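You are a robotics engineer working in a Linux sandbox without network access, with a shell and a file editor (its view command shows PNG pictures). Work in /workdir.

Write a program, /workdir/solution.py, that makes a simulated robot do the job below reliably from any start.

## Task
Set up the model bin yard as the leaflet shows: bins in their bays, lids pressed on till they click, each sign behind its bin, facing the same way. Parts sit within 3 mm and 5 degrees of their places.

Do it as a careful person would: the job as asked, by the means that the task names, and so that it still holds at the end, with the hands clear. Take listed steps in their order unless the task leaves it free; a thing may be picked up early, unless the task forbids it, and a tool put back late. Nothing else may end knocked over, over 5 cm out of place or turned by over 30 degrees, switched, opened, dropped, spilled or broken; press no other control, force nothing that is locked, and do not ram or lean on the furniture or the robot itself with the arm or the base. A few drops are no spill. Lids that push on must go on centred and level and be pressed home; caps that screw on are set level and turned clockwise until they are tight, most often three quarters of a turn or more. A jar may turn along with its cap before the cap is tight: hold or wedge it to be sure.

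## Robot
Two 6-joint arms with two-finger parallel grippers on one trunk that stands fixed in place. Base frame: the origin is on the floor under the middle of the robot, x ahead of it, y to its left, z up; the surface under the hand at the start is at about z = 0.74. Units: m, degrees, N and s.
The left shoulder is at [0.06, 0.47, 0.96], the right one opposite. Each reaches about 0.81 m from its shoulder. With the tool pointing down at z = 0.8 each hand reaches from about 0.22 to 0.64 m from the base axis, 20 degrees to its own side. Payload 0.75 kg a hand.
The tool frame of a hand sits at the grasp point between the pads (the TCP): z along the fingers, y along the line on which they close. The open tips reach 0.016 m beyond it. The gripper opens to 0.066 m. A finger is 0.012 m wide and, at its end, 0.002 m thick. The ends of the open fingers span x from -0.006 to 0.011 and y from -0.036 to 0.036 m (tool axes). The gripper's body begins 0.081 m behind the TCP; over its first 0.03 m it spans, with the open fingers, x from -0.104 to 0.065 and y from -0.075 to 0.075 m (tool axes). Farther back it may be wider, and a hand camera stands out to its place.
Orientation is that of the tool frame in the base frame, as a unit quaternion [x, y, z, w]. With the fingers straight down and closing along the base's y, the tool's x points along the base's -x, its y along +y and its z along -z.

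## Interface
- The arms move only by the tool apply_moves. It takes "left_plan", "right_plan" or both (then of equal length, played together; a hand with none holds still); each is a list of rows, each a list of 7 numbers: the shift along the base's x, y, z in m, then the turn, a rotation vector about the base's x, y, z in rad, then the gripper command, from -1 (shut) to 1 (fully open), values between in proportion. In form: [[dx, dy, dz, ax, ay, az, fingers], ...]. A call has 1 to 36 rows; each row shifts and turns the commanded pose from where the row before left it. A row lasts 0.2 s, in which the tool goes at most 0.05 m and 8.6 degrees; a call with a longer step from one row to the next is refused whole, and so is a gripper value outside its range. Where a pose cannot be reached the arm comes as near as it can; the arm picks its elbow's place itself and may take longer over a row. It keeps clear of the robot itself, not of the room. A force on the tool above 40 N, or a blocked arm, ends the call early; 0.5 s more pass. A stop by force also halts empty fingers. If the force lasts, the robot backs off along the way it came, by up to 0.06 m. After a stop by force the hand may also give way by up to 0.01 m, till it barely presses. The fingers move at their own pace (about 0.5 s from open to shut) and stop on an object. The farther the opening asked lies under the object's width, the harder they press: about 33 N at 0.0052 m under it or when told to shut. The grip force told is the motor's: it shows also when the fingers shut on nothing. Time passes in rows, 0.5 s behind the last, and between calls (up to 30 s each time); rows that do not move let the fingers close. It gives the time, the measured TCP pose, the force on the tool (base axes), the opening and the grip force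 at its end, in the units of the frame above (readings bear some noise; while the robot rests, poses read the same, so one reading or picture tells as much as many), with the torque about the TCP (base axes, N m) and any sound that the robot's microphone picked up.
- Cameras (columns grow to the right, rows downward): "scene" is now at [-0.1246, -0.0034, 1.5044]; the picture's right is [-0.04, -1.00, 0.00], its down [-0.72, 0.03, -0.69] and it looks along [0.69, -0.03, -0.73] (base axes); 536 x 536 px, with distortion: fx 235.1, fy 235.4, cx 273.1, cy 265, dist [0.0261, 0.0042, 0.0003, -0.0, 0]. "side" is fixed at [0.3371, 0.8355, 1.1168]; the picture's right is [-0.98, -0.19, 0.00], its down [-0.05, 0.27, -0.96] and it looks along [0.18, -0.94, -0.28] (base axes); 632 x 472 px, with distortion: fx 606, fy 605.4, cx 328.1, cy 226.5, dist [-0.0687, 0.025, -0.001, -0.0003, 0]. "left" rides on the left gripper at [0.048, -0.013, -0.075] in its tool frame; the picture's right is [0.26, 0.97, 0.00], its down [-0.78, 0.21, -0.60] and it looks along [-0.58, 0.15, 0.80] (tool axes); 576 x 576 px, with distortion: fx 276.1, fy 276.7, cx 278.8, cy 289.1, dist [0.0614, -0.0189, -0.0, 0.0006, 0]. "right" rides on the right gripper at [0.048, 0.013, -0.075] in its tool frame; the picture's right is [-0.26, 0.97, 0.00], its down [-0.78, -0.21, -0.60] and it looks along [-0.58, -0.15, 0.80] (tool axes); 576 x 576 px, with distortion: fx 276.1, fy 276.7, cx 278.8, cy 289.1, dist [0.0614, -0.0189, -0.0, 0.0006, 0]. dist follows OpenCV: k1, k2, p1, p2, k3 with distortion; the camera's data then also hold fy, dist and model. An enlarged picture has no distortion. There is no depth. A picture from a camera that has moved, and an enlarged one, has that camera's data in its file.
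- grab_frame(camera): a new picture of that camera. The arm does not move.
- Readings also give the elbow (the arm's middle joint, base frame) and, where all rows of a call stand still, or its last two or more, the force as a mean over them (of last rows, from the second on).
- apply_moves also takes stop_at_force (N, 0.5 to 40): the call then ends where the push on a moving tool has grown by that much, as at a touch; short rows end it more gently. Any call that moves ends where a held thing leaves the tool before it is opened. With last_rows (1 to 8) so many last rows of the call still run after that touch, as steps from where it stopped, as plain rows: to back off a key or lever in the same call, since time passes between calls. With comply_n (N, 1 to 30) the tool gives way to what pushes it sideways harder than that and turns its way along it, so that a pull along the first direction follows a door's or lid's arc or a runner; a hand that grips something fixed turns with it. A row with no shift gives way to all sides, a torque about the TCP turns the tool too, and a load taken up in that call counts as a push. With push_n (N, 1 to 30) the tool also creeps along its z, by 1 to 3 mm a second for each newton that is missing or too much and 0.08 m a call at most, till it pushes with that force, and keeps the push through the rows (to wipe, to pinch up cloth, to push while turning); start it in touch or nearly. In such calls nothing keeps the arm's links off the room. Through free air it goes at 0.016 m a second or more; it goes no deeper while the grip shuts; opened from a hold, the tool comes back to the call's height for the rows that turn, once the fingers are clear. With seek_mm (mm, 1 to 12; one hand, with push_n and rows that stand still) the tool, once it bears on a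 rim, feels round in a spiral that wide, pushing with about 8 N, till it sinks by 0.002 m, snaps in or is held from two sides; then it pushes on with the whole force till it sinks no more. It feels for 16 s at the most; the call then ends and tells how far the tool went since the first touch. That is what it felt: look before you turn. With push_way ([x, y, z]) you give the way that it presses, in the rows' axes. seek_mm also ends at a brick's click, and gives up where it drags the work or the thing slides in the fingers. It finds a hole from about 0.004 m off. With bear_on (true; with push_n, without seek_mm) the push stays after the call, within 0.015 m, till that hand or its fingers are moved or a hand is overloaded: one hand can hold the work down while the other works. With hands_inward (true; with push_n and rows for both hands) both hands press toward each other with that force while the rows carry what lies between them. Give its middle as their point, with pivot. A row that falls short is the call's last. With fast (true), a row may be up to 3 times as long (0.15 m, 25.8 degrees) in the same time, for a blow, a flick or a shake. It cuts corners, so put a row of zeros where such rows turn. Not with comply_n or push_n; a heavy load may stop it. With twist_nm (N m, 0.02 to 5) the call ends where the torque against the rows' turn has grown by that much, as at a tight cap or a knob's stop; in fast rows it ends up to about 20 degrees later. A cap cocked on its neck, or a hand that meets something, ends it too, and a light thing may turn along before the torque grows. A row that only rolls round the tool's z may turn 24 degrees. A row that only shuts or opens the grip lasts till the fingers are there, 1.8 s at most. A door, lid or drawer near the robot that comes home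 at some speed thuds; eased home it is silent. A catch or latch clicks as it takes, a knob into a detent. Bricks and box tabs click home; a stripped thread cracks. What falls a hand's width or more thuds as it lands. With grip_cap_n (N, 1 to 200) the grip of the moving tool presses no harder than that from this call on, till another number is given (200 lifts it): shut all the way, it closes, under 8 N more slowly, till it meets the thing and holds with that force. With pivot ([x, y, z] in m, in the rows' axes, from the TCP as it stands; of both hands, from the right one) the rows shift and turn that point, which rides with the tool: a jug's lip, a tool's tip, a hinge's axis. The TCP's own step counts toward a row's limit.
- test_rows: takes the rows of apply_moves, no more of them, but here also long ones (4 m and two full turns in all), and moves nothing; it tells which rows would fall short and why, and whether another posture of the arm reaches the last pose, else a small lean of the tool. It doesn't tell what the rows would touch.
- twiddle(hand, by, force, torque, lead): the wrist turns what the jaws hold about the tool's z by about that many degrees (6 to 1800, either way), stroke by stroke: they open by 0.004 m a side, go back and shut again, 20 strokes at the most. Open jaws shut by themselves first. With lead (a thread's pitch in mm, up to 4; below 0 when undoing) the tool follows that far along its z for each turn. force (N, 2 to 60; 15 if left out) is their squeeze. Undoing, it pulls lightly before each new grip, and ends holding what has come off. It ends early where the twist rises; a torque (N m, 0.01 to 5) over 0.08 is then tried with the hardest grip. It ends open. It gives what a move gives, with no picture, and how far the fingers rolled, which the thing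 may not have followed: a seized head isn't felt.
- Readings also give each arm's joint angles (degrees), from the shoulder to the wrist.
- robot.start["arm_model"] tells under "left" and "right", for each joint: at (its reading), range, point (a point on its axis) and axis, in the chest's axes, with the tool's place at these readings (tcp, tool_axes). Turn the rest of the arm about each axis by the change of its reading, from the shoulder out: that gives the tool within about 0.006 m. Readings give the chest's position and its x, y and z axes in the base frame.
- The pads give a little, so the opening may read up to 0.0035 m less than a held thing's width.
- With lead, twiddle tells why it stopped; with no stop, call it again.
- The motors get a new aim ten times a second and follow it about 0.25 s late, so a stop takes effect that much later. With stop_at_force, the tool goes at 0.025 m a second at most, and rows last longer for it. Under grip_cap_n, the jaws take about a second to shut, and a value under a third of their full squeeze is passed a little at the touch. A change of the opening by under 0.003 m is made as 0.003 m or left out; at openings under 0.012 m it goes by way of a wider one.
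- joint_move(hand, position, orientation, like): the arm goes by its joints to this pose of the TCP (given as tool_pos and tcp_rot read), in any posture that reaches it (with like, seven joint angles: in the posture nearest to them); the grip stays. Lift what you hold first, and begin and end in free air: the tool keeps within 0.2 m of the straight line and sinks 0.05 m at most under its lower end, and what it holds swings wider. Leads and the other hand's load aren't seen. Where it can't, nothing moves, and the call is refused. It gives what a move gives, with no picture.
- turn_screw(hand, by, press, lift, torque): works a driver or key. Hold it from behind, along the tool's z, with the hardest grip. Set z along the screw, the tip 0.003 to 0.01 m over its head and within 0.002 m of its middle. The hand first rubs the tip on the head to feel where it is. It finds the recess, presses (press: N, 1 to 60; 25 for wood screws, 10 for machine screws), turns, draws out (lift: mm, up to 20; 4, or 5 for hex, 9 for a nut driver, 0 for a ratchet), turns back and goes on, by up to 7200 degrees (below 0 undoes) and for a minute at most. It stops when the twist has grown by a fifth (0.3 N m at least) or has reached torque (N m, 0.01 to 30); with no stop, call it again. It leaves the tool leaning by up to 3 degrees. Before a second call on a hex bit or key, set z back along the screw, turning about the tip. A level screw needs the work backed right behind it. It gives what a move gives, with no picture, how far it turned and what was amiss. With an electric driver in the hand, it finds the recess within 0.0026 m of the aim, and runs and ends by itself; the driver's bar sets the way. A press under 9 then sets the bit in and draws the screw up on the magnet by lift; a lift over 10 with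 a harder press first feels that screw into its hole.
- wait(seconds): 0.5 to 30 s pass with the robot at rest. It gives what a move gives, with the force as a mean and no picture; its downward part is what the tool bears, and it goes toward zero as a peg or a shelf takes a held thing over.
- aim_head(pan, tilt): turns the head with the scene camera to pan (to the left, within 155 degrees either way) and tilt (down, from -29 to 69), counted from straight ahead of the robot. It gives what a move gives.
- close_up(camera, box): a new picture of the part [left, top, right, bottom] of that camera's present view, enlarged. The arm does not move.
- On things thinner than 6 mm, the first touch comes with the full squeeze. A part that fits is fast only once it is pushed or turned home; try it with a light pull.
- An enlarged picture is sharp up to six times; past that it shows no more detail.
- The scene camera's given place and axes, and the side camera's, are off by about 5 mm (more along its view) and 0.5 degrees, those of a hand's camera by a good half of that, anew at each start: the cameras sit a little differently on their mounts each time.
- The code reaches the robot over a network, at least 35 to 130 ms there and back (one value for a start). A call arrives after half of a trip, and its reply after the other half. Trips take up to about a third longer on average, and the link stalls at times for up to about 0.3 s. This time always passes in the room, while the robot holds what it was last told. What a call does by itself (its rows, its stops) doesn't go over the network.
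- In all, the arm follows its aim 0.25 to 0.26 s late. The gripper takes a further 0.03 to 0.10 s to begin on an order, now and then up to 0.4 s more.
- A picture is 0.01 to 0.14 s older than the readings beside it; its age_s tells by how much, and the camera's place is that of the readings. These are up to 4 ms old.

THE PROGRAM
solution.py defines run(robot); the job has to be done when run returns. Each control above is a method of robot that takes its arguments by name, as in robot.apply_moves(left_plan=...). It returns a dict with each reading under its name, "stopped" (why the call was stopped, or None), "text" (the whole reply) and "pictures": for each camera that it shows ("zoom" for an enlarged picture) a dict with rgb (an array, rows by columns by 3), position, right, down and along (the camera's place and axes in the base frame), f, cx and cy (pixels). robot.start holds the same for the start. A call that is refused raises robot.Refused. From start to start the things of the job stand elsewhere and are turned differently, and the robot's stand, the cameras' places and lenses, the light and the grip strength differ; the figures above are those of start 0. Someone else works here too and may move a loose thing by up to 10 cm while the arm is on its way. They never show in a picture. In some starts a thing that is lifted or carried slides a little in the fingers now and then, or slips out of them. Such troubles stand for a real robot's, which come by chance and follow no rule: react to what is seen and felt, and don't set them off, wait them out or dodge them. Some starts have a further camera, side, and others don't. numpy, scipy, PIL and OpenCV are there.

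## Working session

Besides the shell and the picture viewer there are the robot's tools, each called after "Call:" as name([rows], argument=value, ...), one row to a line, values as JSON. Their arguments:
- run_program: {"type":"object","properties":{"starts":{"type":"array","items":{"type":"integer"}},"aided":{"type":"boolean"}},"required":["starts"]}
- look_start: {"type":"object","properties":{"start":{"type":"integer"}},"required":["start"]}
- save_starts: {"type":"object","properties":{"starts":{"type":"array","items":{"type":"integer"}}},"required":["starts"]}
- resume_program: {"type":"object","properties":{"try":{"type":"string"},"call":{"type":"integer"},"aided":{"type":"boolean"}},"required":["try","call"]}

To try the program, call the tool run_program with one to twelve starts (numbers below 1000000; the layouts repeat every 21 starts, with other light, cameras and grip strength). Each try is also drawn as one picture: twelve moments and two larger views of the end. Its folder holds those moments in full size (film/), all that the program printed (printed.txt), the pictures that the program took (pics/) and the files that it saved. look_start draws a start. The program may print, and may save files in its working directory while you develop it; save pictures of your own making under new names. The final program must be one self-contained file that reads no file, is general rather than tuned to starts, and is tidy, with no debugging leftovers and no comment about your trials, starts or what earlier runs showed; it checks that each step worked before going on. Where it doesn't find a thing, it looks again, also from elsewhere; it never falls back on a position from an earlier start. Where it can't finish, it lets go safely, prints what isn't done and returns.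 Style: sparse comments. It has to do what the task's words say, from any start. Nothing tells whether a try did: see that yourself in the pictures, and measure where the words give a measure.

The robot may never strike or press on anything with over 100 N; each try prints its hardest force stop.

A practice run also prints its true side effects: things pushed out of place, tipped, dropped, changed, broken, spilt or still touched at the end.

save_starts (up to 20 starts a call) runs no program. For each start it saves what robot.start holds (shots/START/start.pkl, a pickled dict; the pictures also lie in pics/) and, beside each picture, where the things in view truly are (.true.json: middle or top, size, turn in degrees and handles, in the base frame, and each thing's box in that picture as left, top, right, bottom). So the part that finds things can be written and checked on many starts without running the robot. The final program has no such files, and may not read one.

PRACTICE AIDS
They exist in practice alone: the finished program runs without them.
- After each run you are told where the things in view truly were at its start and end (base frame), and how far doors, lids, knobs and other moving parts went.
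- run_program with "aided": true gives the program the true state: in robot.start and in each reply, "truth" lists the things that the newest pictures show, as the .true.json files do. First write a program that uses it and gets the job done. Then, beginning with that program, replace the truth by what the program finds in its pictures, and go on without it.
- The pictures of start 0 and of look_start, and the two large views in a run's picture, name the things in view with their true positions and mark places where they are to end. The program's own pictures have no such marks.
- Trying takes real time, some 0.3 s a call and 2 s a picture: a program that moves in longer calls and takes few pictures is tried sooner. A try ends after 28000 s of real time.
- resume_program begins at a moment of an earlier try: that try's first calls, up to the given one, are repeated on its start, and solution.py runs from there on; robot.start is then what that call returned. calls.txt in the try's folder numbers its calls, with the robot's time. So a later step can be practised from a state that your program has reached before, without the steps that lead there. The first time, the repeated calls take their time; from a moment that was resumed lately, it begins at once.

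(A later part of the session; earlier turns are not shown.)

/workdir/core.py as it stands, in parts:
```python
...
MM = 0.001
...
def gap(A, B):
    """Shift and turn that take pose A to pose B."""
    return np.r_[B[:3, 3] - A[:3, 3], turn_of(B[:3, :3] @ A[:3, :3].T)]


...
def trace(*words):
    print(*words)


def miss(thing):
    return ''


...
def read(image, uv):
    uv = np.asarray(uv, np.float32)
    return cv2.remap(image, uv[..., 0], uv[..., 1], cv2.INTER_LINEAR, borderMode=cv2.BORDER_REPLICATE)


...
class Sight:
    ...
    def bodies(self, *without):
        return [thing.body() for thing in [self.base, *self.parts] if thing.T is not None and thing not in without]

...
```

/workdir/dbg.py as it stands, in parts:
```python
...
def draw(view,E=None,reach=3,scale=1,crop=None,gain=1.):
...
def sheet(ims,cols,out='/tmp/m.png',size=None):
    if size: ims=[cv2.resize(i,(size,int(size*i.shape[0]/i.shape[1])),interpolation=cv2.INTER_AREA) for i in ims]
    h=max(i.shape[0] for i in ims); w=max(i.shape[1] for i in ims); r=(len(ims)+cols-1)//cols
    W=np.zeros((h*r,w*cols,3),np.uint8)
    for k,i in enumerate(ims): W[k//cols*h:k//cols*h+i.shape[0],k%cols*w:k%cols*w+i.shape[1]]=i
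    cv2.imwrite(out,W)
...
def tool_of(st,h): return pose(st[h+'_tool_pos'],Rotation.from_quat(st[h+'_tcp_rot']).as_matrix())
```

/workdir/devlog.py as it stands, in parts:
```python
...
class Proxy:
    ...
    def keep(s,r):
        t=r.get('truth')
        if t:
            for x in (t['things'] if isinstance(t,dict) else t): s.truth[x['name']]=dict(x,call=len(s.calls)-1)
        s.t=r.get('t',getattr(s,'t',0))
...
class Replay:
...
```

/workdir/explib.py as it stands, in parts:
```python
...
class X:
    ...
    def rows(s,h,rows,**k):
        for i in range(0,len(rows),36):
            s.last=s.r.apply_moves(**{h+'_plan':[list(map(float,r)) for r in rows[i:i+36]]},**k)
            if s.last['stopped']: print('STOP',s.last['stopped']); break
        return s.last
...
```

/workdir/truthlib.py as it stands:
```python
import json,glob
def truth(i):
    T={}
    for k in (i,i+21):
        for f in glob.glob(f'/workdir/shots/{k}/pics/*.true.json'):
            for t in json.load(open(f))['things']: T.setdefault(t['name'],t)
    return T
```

View /workdir/runs/017_start4/film.png

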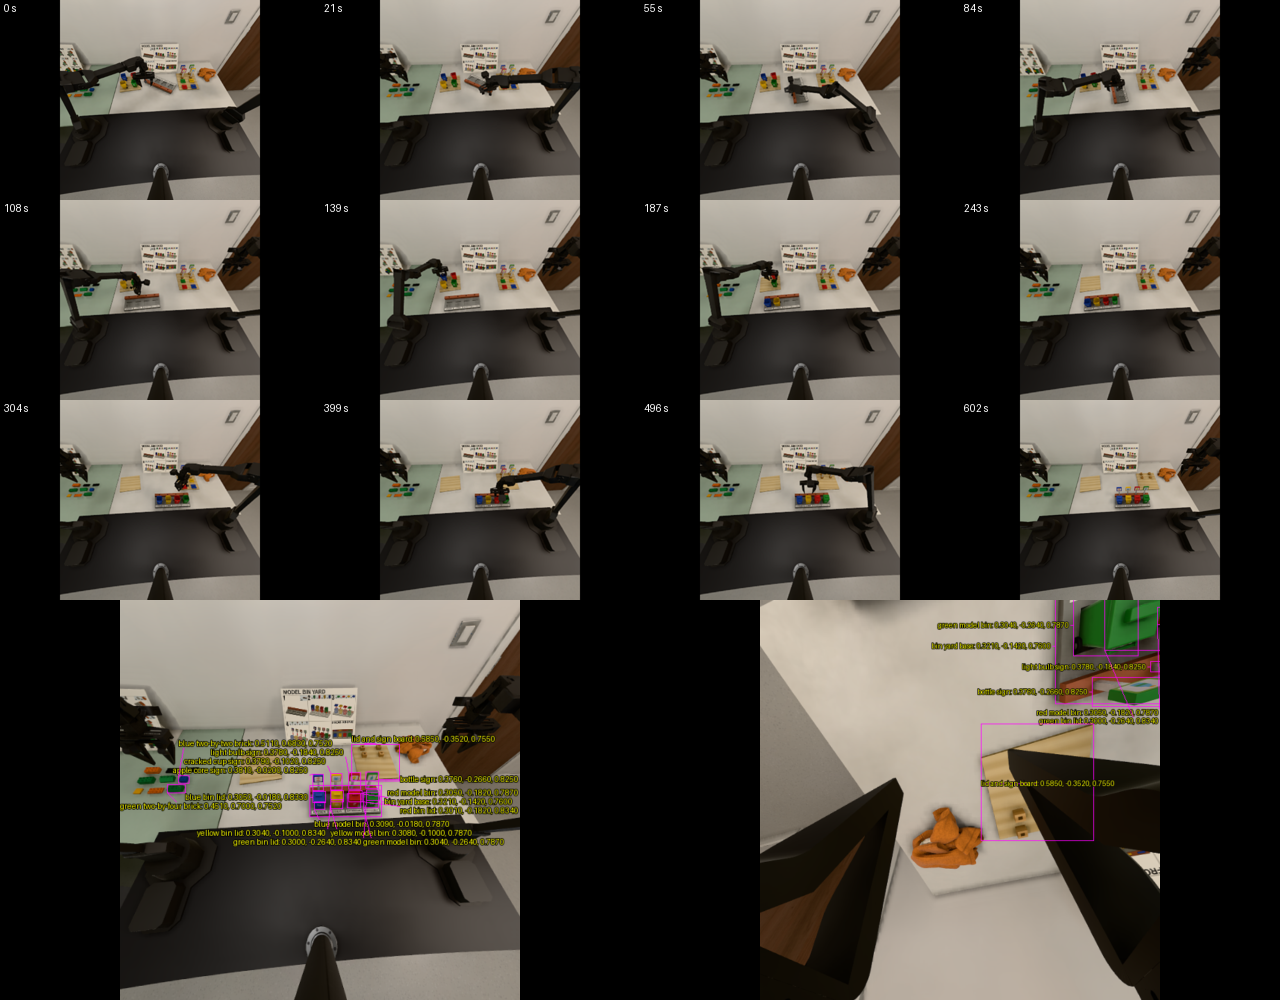

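```bash
cd /workdir && ./py - <<'EOF'
from dbg import *
import devlog
rp=devlog.Replay('017')
last={}
for i,(n,k,r) in enumerate(rp.calls):
    if i in (240,241,243,244,245,246,247,269,271,272,273,274,275,296,297,298,299,300,327):
        s=''
        if n=='apply_moves':
            h='right'; rows=np.array(k[h+'_plan'])
            s=f"{(rows[:,:3].sum(0)/MM).round(1)} {(gap(tool_of(last,h),tool_of(r,h))[:3]/MM).round(1)} {r[h+'_ft_force']} {r.get('heard')}"
        else:
            c='blue' if i<250 else 'red' if i<280 else 'green' if i<310 else 'yellow'
            s=[{a:b for a,b in t.items() if a!='size'} for t in r['truth'] if t['name'] in(c+' bin lid',c+' model bin')]
        print(i,s)
    if 'left_tool_pos' in r: last=r
print([k for k in rp.calls[243][2] if not k.startswith(('left','right'))])
EOF
grep -n "" runs/017_start4/calls.txt | sed -n '243,245p'; ls -la --time-style=full-iso runs/017_start4 | head
```

```text
240 [ 1.   3.1 -7. ] [ 0.9  2.4 -5.3] [-4.7, -7.9, 1.1] None
241 [-0.8 -2.1 -8.1] [ 1.5  1.5 -2.3] [1.9, 1.8, 8.1] None
243 [0. 0. 0.] [ 0.6 -0.8 -1.3] [-4.2, -7.3, -2.3] snap
244 [{'name': 'blue model bin', 'centre': [0.311, -0.018, 0.788], 'yaw': -91.0, 'tilt': 2, 'foot_top_z': [0.748, 0.827]}, {'name': 'blue bin lid', 'centre': [0.309, -0.018, 0.834], 'yaw': -92.0, 'tilt': 2, 'foot_top_z': [0.821, 0.848]}]
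245 [0. 0. 0.] [0.1 0.5 0. ] [1.4, 3.0, 0.5] None
246 [ 5.   0.3 58.5] [ 5.4 -0.5 45.8] [0.6, 1.3, -4.8] None
247 [{'name': 'blue model bin', 'centre': [0.309, -0.018, 0.787], 'yaw': -91.0, 'tilt': 0, 'foot_top_z': [0.749, 0.825]}, {'name': 'blue bin lid', 'centre': [0.305, -0.018, 0.833], 'yaw': -92.0, 'tilt': 0, 'foot_top_z': [0.821, 0.845]}]
269 [ 0.   3.6 -4.5] [ 0.4  0.  -2.4] [-4.8, -8.9, 14.5] None
271 [0. 0. 0.] [-0.8 -0.1  0.3] [0.0, -6.0, 10.9] None
272 [{'name': 'red model bin', 'centre': [0.305, -0.182, 0.787], 'yaw': -91.0, 'tilt': 0, 'foot_top_z': [0.749, 0.825]}, {'name': 'red bin lid', 'centre': [0.301, -0.181, 0.834], 'yaw': -92.0, 'tilt': 1, 'foot_top_z': [0.822, 0.847]}]
273 [0. 0. 0.] [-3.   2.2 -2. ] [1.3, -1.4, 7.5] None
274 [-1.5  3.6 59.5] [-6.7  2.5 46.2] [0.2, -0.2, -5.1] None
275 [{'name': 'red model bin', 'centre': [0.305, -0.182, 0.787], 'yaw': -91.0, 'tilt': 0, 'foot_top_z': [0.749, 0.825]}, {'name': 'red bin lid', 'centre': [0.301, -0.182, 0.834], 'yaw': -92.0, 'tilt': 0, 'foot_top_z': [0.822, 0.846]}]
296 [0. 0. 0.] [-0.7  0.4  0. ] [-2.6, -4.1, 11.3] None
297 [{'name': 'green model bin', 'centre': [0.304, -0.264, 0.787], 'yaw': -91.0, 'tilt': 0, 'foot_top_z': [0.749, 0.825]}, {'name': 'green bin lid', 'centre': [0.3, -0.264, 0.834], 'yaw': 88.0, 'tilt': 1, 'foot_top_z': [0.822, 0.847]}]
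298 [0. 0. 0.] [ 0.   0.8 -0.4] [-4.5, -3.8, 8.4] None
299 [16.6  0.7 59.4] [12.6  0.2 46.8] [-0.2, 0.6, -4.1] snap
300 [{'name': 'green model bin', 'centre': [0.304, -0.264, 0.787], 'yaw': -91.0, 'tilt': 0, 'foot_top_z': [0.749, 0.825]}, {'name': 'green bin lid', 'centre': [0.3, -0.264, 0.834], 'yaw': 88.0, 'tilt': 0, 'foot_top_z': [0.822, 0.846]}]
327 [{'name': 'yellow model bin', 'centre': [0.308, -0.1, 0.787], 'yaw': -91.0, 'tilt': 0, 'foot_top_z': [0.749, 0.825]}, {'name': 'yellow bin lid', 'centre': [0.304, -0.1, 0.834], 'yaw': 86.0, 'tilt': 0, 'foot_top_z': [0.822, 0.846]}]
['stopped', 'text', 't', 'the right tool went since the first touch', 'chest position', 'chest axes', 'head pan, tilt', 'heard', 'stopped in row 3 (right hand)', 'truth']
243:243 352.3 s apply_moves
244:244 352.4 s grab_frame
245:245 353.8 s apply_moves
total 59880
drwxr-xr-x  4 agent agent     4096 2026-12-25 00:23:59.026697394 +0000 .
drwxr-xr-x 27 agent agent     4096 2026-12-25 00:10:55.142664331 +0000 ..
-rw-r--r--  1 agent agent 60273253 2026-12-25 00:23:37.850696500 +0000 calls.pkl
-rw-r--r--  1 agent agent     9813 1970-01-01 00:00:00.000000000 +0000 calls.txt
-rw-r--r--  1 agent agent    65759 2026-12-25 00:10:55.918201271 +0000 core_used.py
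drwxr-xr-x  2 agent agent     4096 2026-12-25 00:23:58.846697386 +0000 film
-rw-r--r--  1 agent agent   886198 1970-01-01 00:00:00.000000000 +0000 film.png
drwxr-xr-x  2 agent agent    12288 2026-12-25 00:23:33.929992133 +0000 pics
-rw-r--r--  1 agent agent        0 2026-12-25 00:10:55.478664345 +0000 printed.txt
```

```bash
cd /workdir && cat > t/rep.py <<'EOF'
"""rep.py run used|new call call ...: replays and draws the state after these looks"""
import sys,devlog,glob,numpy as np,pickle
from dbg import draw,sheet
run,which=sys.argv[1:3]; want=set(map(int,sys.argv[3:]))
rp=devlog.Replay(run)
src=open(rp.dir+'/core_used.py' if which=='used' else '/workdir/core.py').read()
ns={'__name__':'core'}; exec(compile(src,'core_used.py','exec'),ns)
ims=[]; pend={}; state={}
class P:
    def __init__(s): s.start=rp.start; s.Refused=rp.Refused; s.truth={}; s.calls=[0]; s.t=0; devlog.Proxy.keep(s,rp.start)
    def __getattr__(s,name):
        def call(**k):
            if name!='close_up' and pend:
                sight,arm,view,i=pend.pop('v')
                state[i]=dict(view=view.__dict__|{'maps':{}},things={t.name:t.T for t in [sight.base]+sight.parts},tool=arm.tool,width=arm.width)
                ims.append(draw(view,ns['Edges'](view,sight.bodies(),ns['fingers_at'](arm.tool,arm.width)),scale=1.5))
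            if want and rp.i>=max(want) and name!='close_up': raise devlog.End('done')
            r=getattr(rp,name)(**k); s.calls.append(0); devlog.Proxy.keep(s,r); return r
        return call
p=P(); f=open('/tmp/trace.txt','w')
ns['trace']=lambda *a:print(f'[{rp.i}]',*a,file=f,flush=True); ns['miss']=lambda th:devlog.miss(p,th,ns)
look=ns['Sight'].look
def look2(s,arm):
    v=look(s,arm)
    if rp.i in want: pend['v']=(s,arm,v,rp.i)
    return v
ns['Sight'].look=look2
try: ns['run'](p)
except devlog.End as e: print(e)
if ims: sheet(ims,min(len(ims),2 if len(ims)<5 else 3),size=800 if len(ims)<5 else 640)
pickle.dump(state,open('/tmp/state.pkl','wb'))
EOF
grep -E '^\[(2[12][0-9]|23[0-9]|3[23][0-9]|34[01]) ' runs/017_start4/trace.txt | grep -v -- '->' | cut -c1-110; ./py t/rep.py 017 used 97 114 267 259 341 347
```

```text
[210 303s]   base right 0.98 527 [ 1.1 -0.5  0.5 -0.   0.   0.1]
[210 303s] base off [-2.473 -7.328  0.     0.     0.     0.878]
[212 304s]   base right 0.98 520 [-0.2 -0.4  0.2  0.   0.   0. ]
[214 309s]   base right 0.93 494 [-0.3  0.3  0.1  0.  -0.  -0. ]
[216 316s]   base right 0.84 459 [-0.1  0.5  0.2 -0.   0.  -0. ]
[218 320s]   base right 0.96 458 [ 0.6  0.  -0.  -0.   0.  -0. ]
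[218 320s] TAKE blue lid 22.61998337758302 [ 0.  0. -1.]
[221 329s]    blue lid [0.83] 156 0.95 [-3.3  0.4  0.1  0.  -0.  -0.4]
[226 334s] grip blue lid 0.0109 [-0.5  0.5  0.4 -0.1  0.2 -0.1]
[228 336s]    blue lid [0.76] 133 0.96 [-0.  -1.4 -0.  -0.3  0.   0. ]
[230 342s]   base right 0.99 302 [ 0.7  0.   0.2 -0.   0.  -0. ]
[230 342s]    blue lid [0.65] 99 0.97 [-0.2 -0.2 -0.3  0.4 -3.2 -0.1]
[233 344s]   base right 0.98 254 [-0.1 -0.1 -0.2 -0.   0.  -0. ]
[233 344s]    blue lid [0.74] 109 0.98 [ 0.1 -0.2  0.4 -0.3 -0.4  0.1]
[233 344s] above [-1.5 -1.7 -8.2  0.1  0.4  0.1]
[236 346s]   base right 0.98 254 [ 0.1  0.1 -0.1 -0.   0.  -0. ]
[236 346s]    blue lid [0.78] 118 0.97 [-0.  -0.1 -0.   0.2 -0.3  0.2]
[236 346s] above [-0.9 -1.2 -7.9 -0.2  0.4 -0.2]
[239 347s]   base right 0.98 239 [ 0.2 -0.1  0.3 -0.   0.   0. ]
[239 347s]    blue lid [0.74] 116 0.97 [-0.   0.1 -0.2  0.1  0.   0.1]
[239 347s] above [ 0.5  2.  -8.5  0.2 -0.1 -0. ]
[320 474s] rim [-1.9  0.4 -3.8 -0.2  0.4 -0.1] [0.5 1.6 2.3]
[321 475s] down [-1.5  1.1  0.1 -0.3 -0.1  0.4] [ 4.5  1.7 11.2]
[322 475s]   base right 0.87 167 [ 0.1 -0.1 -0.   0.  -0.  -0. ]
[322 475s]    yellow lid [0.66] 117 0.97 [ 0.1 -0.  -0.   0.1  0.  -0.1]
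[322 475s] seen [-1.  -1.5 -0.2 -0.7 -0.1  0.6]
[323 492s]    ! ['the right tool went since the first touch: [-0.0004, -0.0001, 0.0]']
[323 492s] sought [-0.8  1.1  0.2 -0.4 -0.4  1.4] [-4.6 -7.   9.1]
[324 492s]   base right 0.88 167 [ 0.  -0.1  0.1  0.  -0.  -0. ]
[324 492s]    yellow lid [0.65] 115 0.97 [-0.  -0.  -0.  -0.1  0.1  0. ]
[324 492s] seen [-0.3 -1.4 -0.3 -0.5 -0.6  1.4]
[327 495s]   base right 0.9 218 [-0.4  0.2  0.   0.  -0.   0. ]
[327 495s]    yellow lid [0.84] 148 0.97 [ 0.1 -0.   0.3 -0.7 -0.6 -1.4]
[327 495s] placed yellow lid [-0.5 -1.3 -0.7  0.2  0.   2.8]
[327 495s] TAKE yellow sign 24.0 [ 0.     0.259 -0.966]
[330 503s]    yellow sign [0.83] 106 0.83 [-5.7  1.2  2.3  0.  -0.1  0.1]
[334 507s] grip yellow sign 0.0448 [-0.6  1.   1.1  0.  -0.2  0. ]
[336 508s]    yellow sign [1.0] 199 0.89 [-0.1 -0.1  0.2  0.8  0.1  0.4]
[338 515s]   base right 0.97 347 [-0.   0.3 -0.1  0.  -0.   0. ]
[338 515s]    yellow sign [0.81] 162 0.88 [ 0.   0.  -0.   0.1  0.   0.1]
[341 517s]   base right 0.96 380 [ 0.2  0.3 -0.1 -0.1 -0.  -0. ]
[341 517s]    yellow sign [0.95] 189 0.87 [-0.  -0.   0.  -0.1 -0.2 -0.1]
[341 517s] above [  0.8   0.1 -22.9   0.1  -0.1  -0. ]
done
```

View /tmp/m.png

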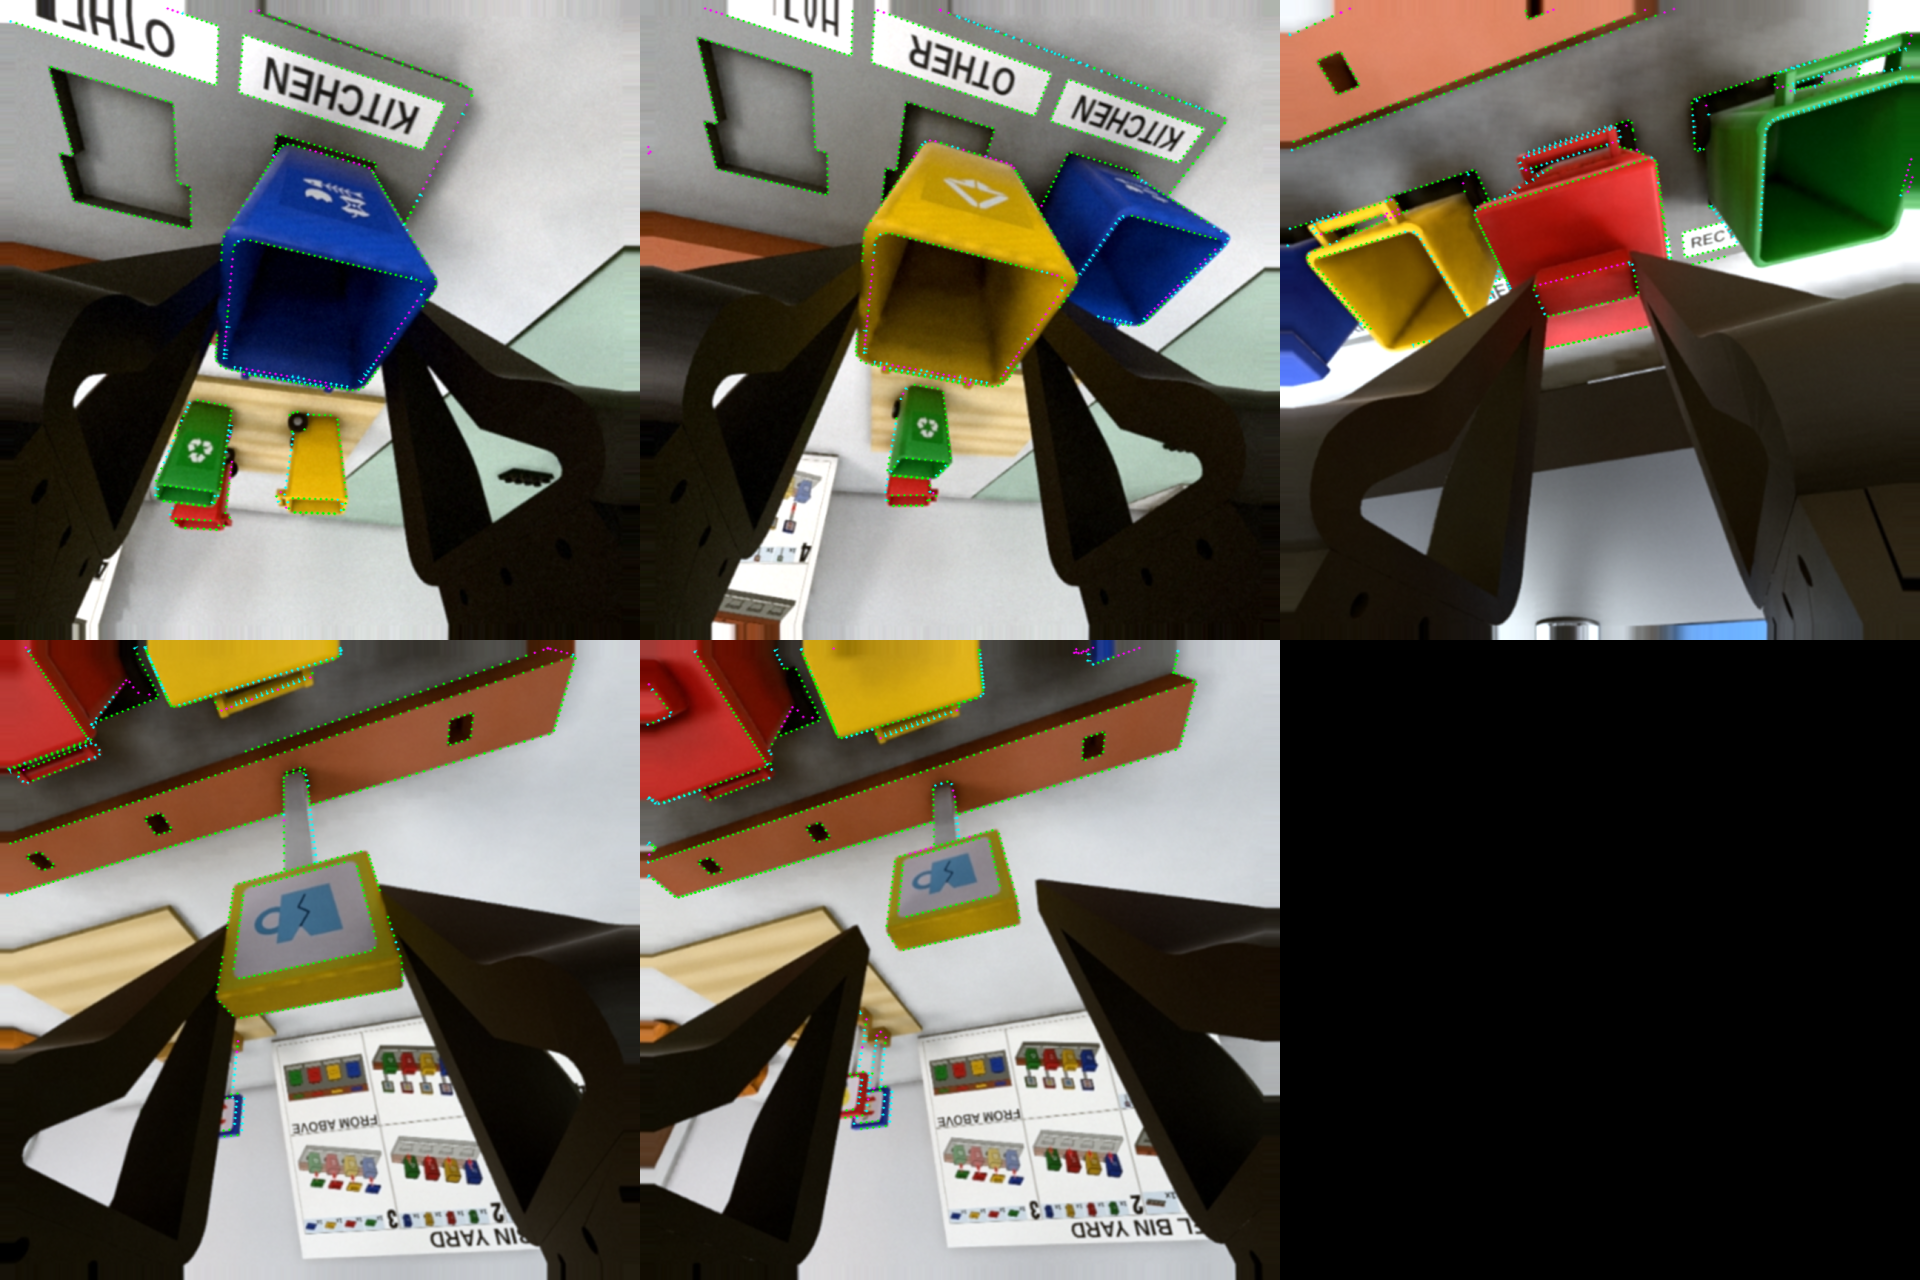

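```bash
cd /workdir && ./py - <<'EOF'
import truthlib
print(sorted(round(t['yaw']) for i in range(21) for n,t in truthlib.truth(i).items() if 'bin lid' in n))
import json,glob
s=set()
for i in range(21):
    s|=set(truthlib.truth(i))
print(s)
for i in (0,4,7): print([ (n,t['centre'],t['size']) for n,t in truthlib.truth(i).items() if 'leaflet' in n or 'board' in n])
EOF
```

```text
[-166, -134, -120, -120, -105, -97, -93, -93, -93, -93, -90, -90, -90, -90, -90, -90, -90, -90, -90, -90, -90, -90, -90, -90, -90, -90, -90, -90, -90, -90, -90, -90, -90, -90, -90, -90, -90, -90, -90, -90, -90, -90, -90, -90, -90, -90, -90, -90, -90, -90, -90, -90, -90, -90, -90, -90, -90, -90, -90, -90, -90, -90, -90, -90, -90, -90, -90, -90, -88, -88, -88, -88, -69, -40, -17, -7, -2, 2, 2, 50, 56, 68, 80, 171]
{'green two-by-four brick', 'lid and sign board', 'orange t-shirt', 'blue two-by-two brick', 'yellow model bin', 'green model bin', 'bottle sign', 'yellow bin lid', 'black two-by-four building plate', 'apple core sign', 'bin yard base', 'model bin board', 'red model bin', 'blue bin lid', 'green bin lid', 'red bin lid', 'blue model bin', 'light bulb sign', 'cracked cup sign'}
[('model bin board', [0.566, 0.27, 0.744], [0.22, 0.22, 0.008]), ('lid and sign board', [0.574, -0.339, 0.755], [0.22, 0.26, 0.03])]
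[('model bin board', [0.586, 0.298, 0.744], [0.22, 0.22, 0.008]), ('lid and sign board', [0.585, -0.352, 0.755], [0.22, 0.26, 0.03])]
[('model bin board', [0.585, 0.282, 0.744], [0.22, 0.22, 0.008]), ('lid and sign board', [0.585, -0.352, 0.755], [0.22, 0.26, 0.03])]
```

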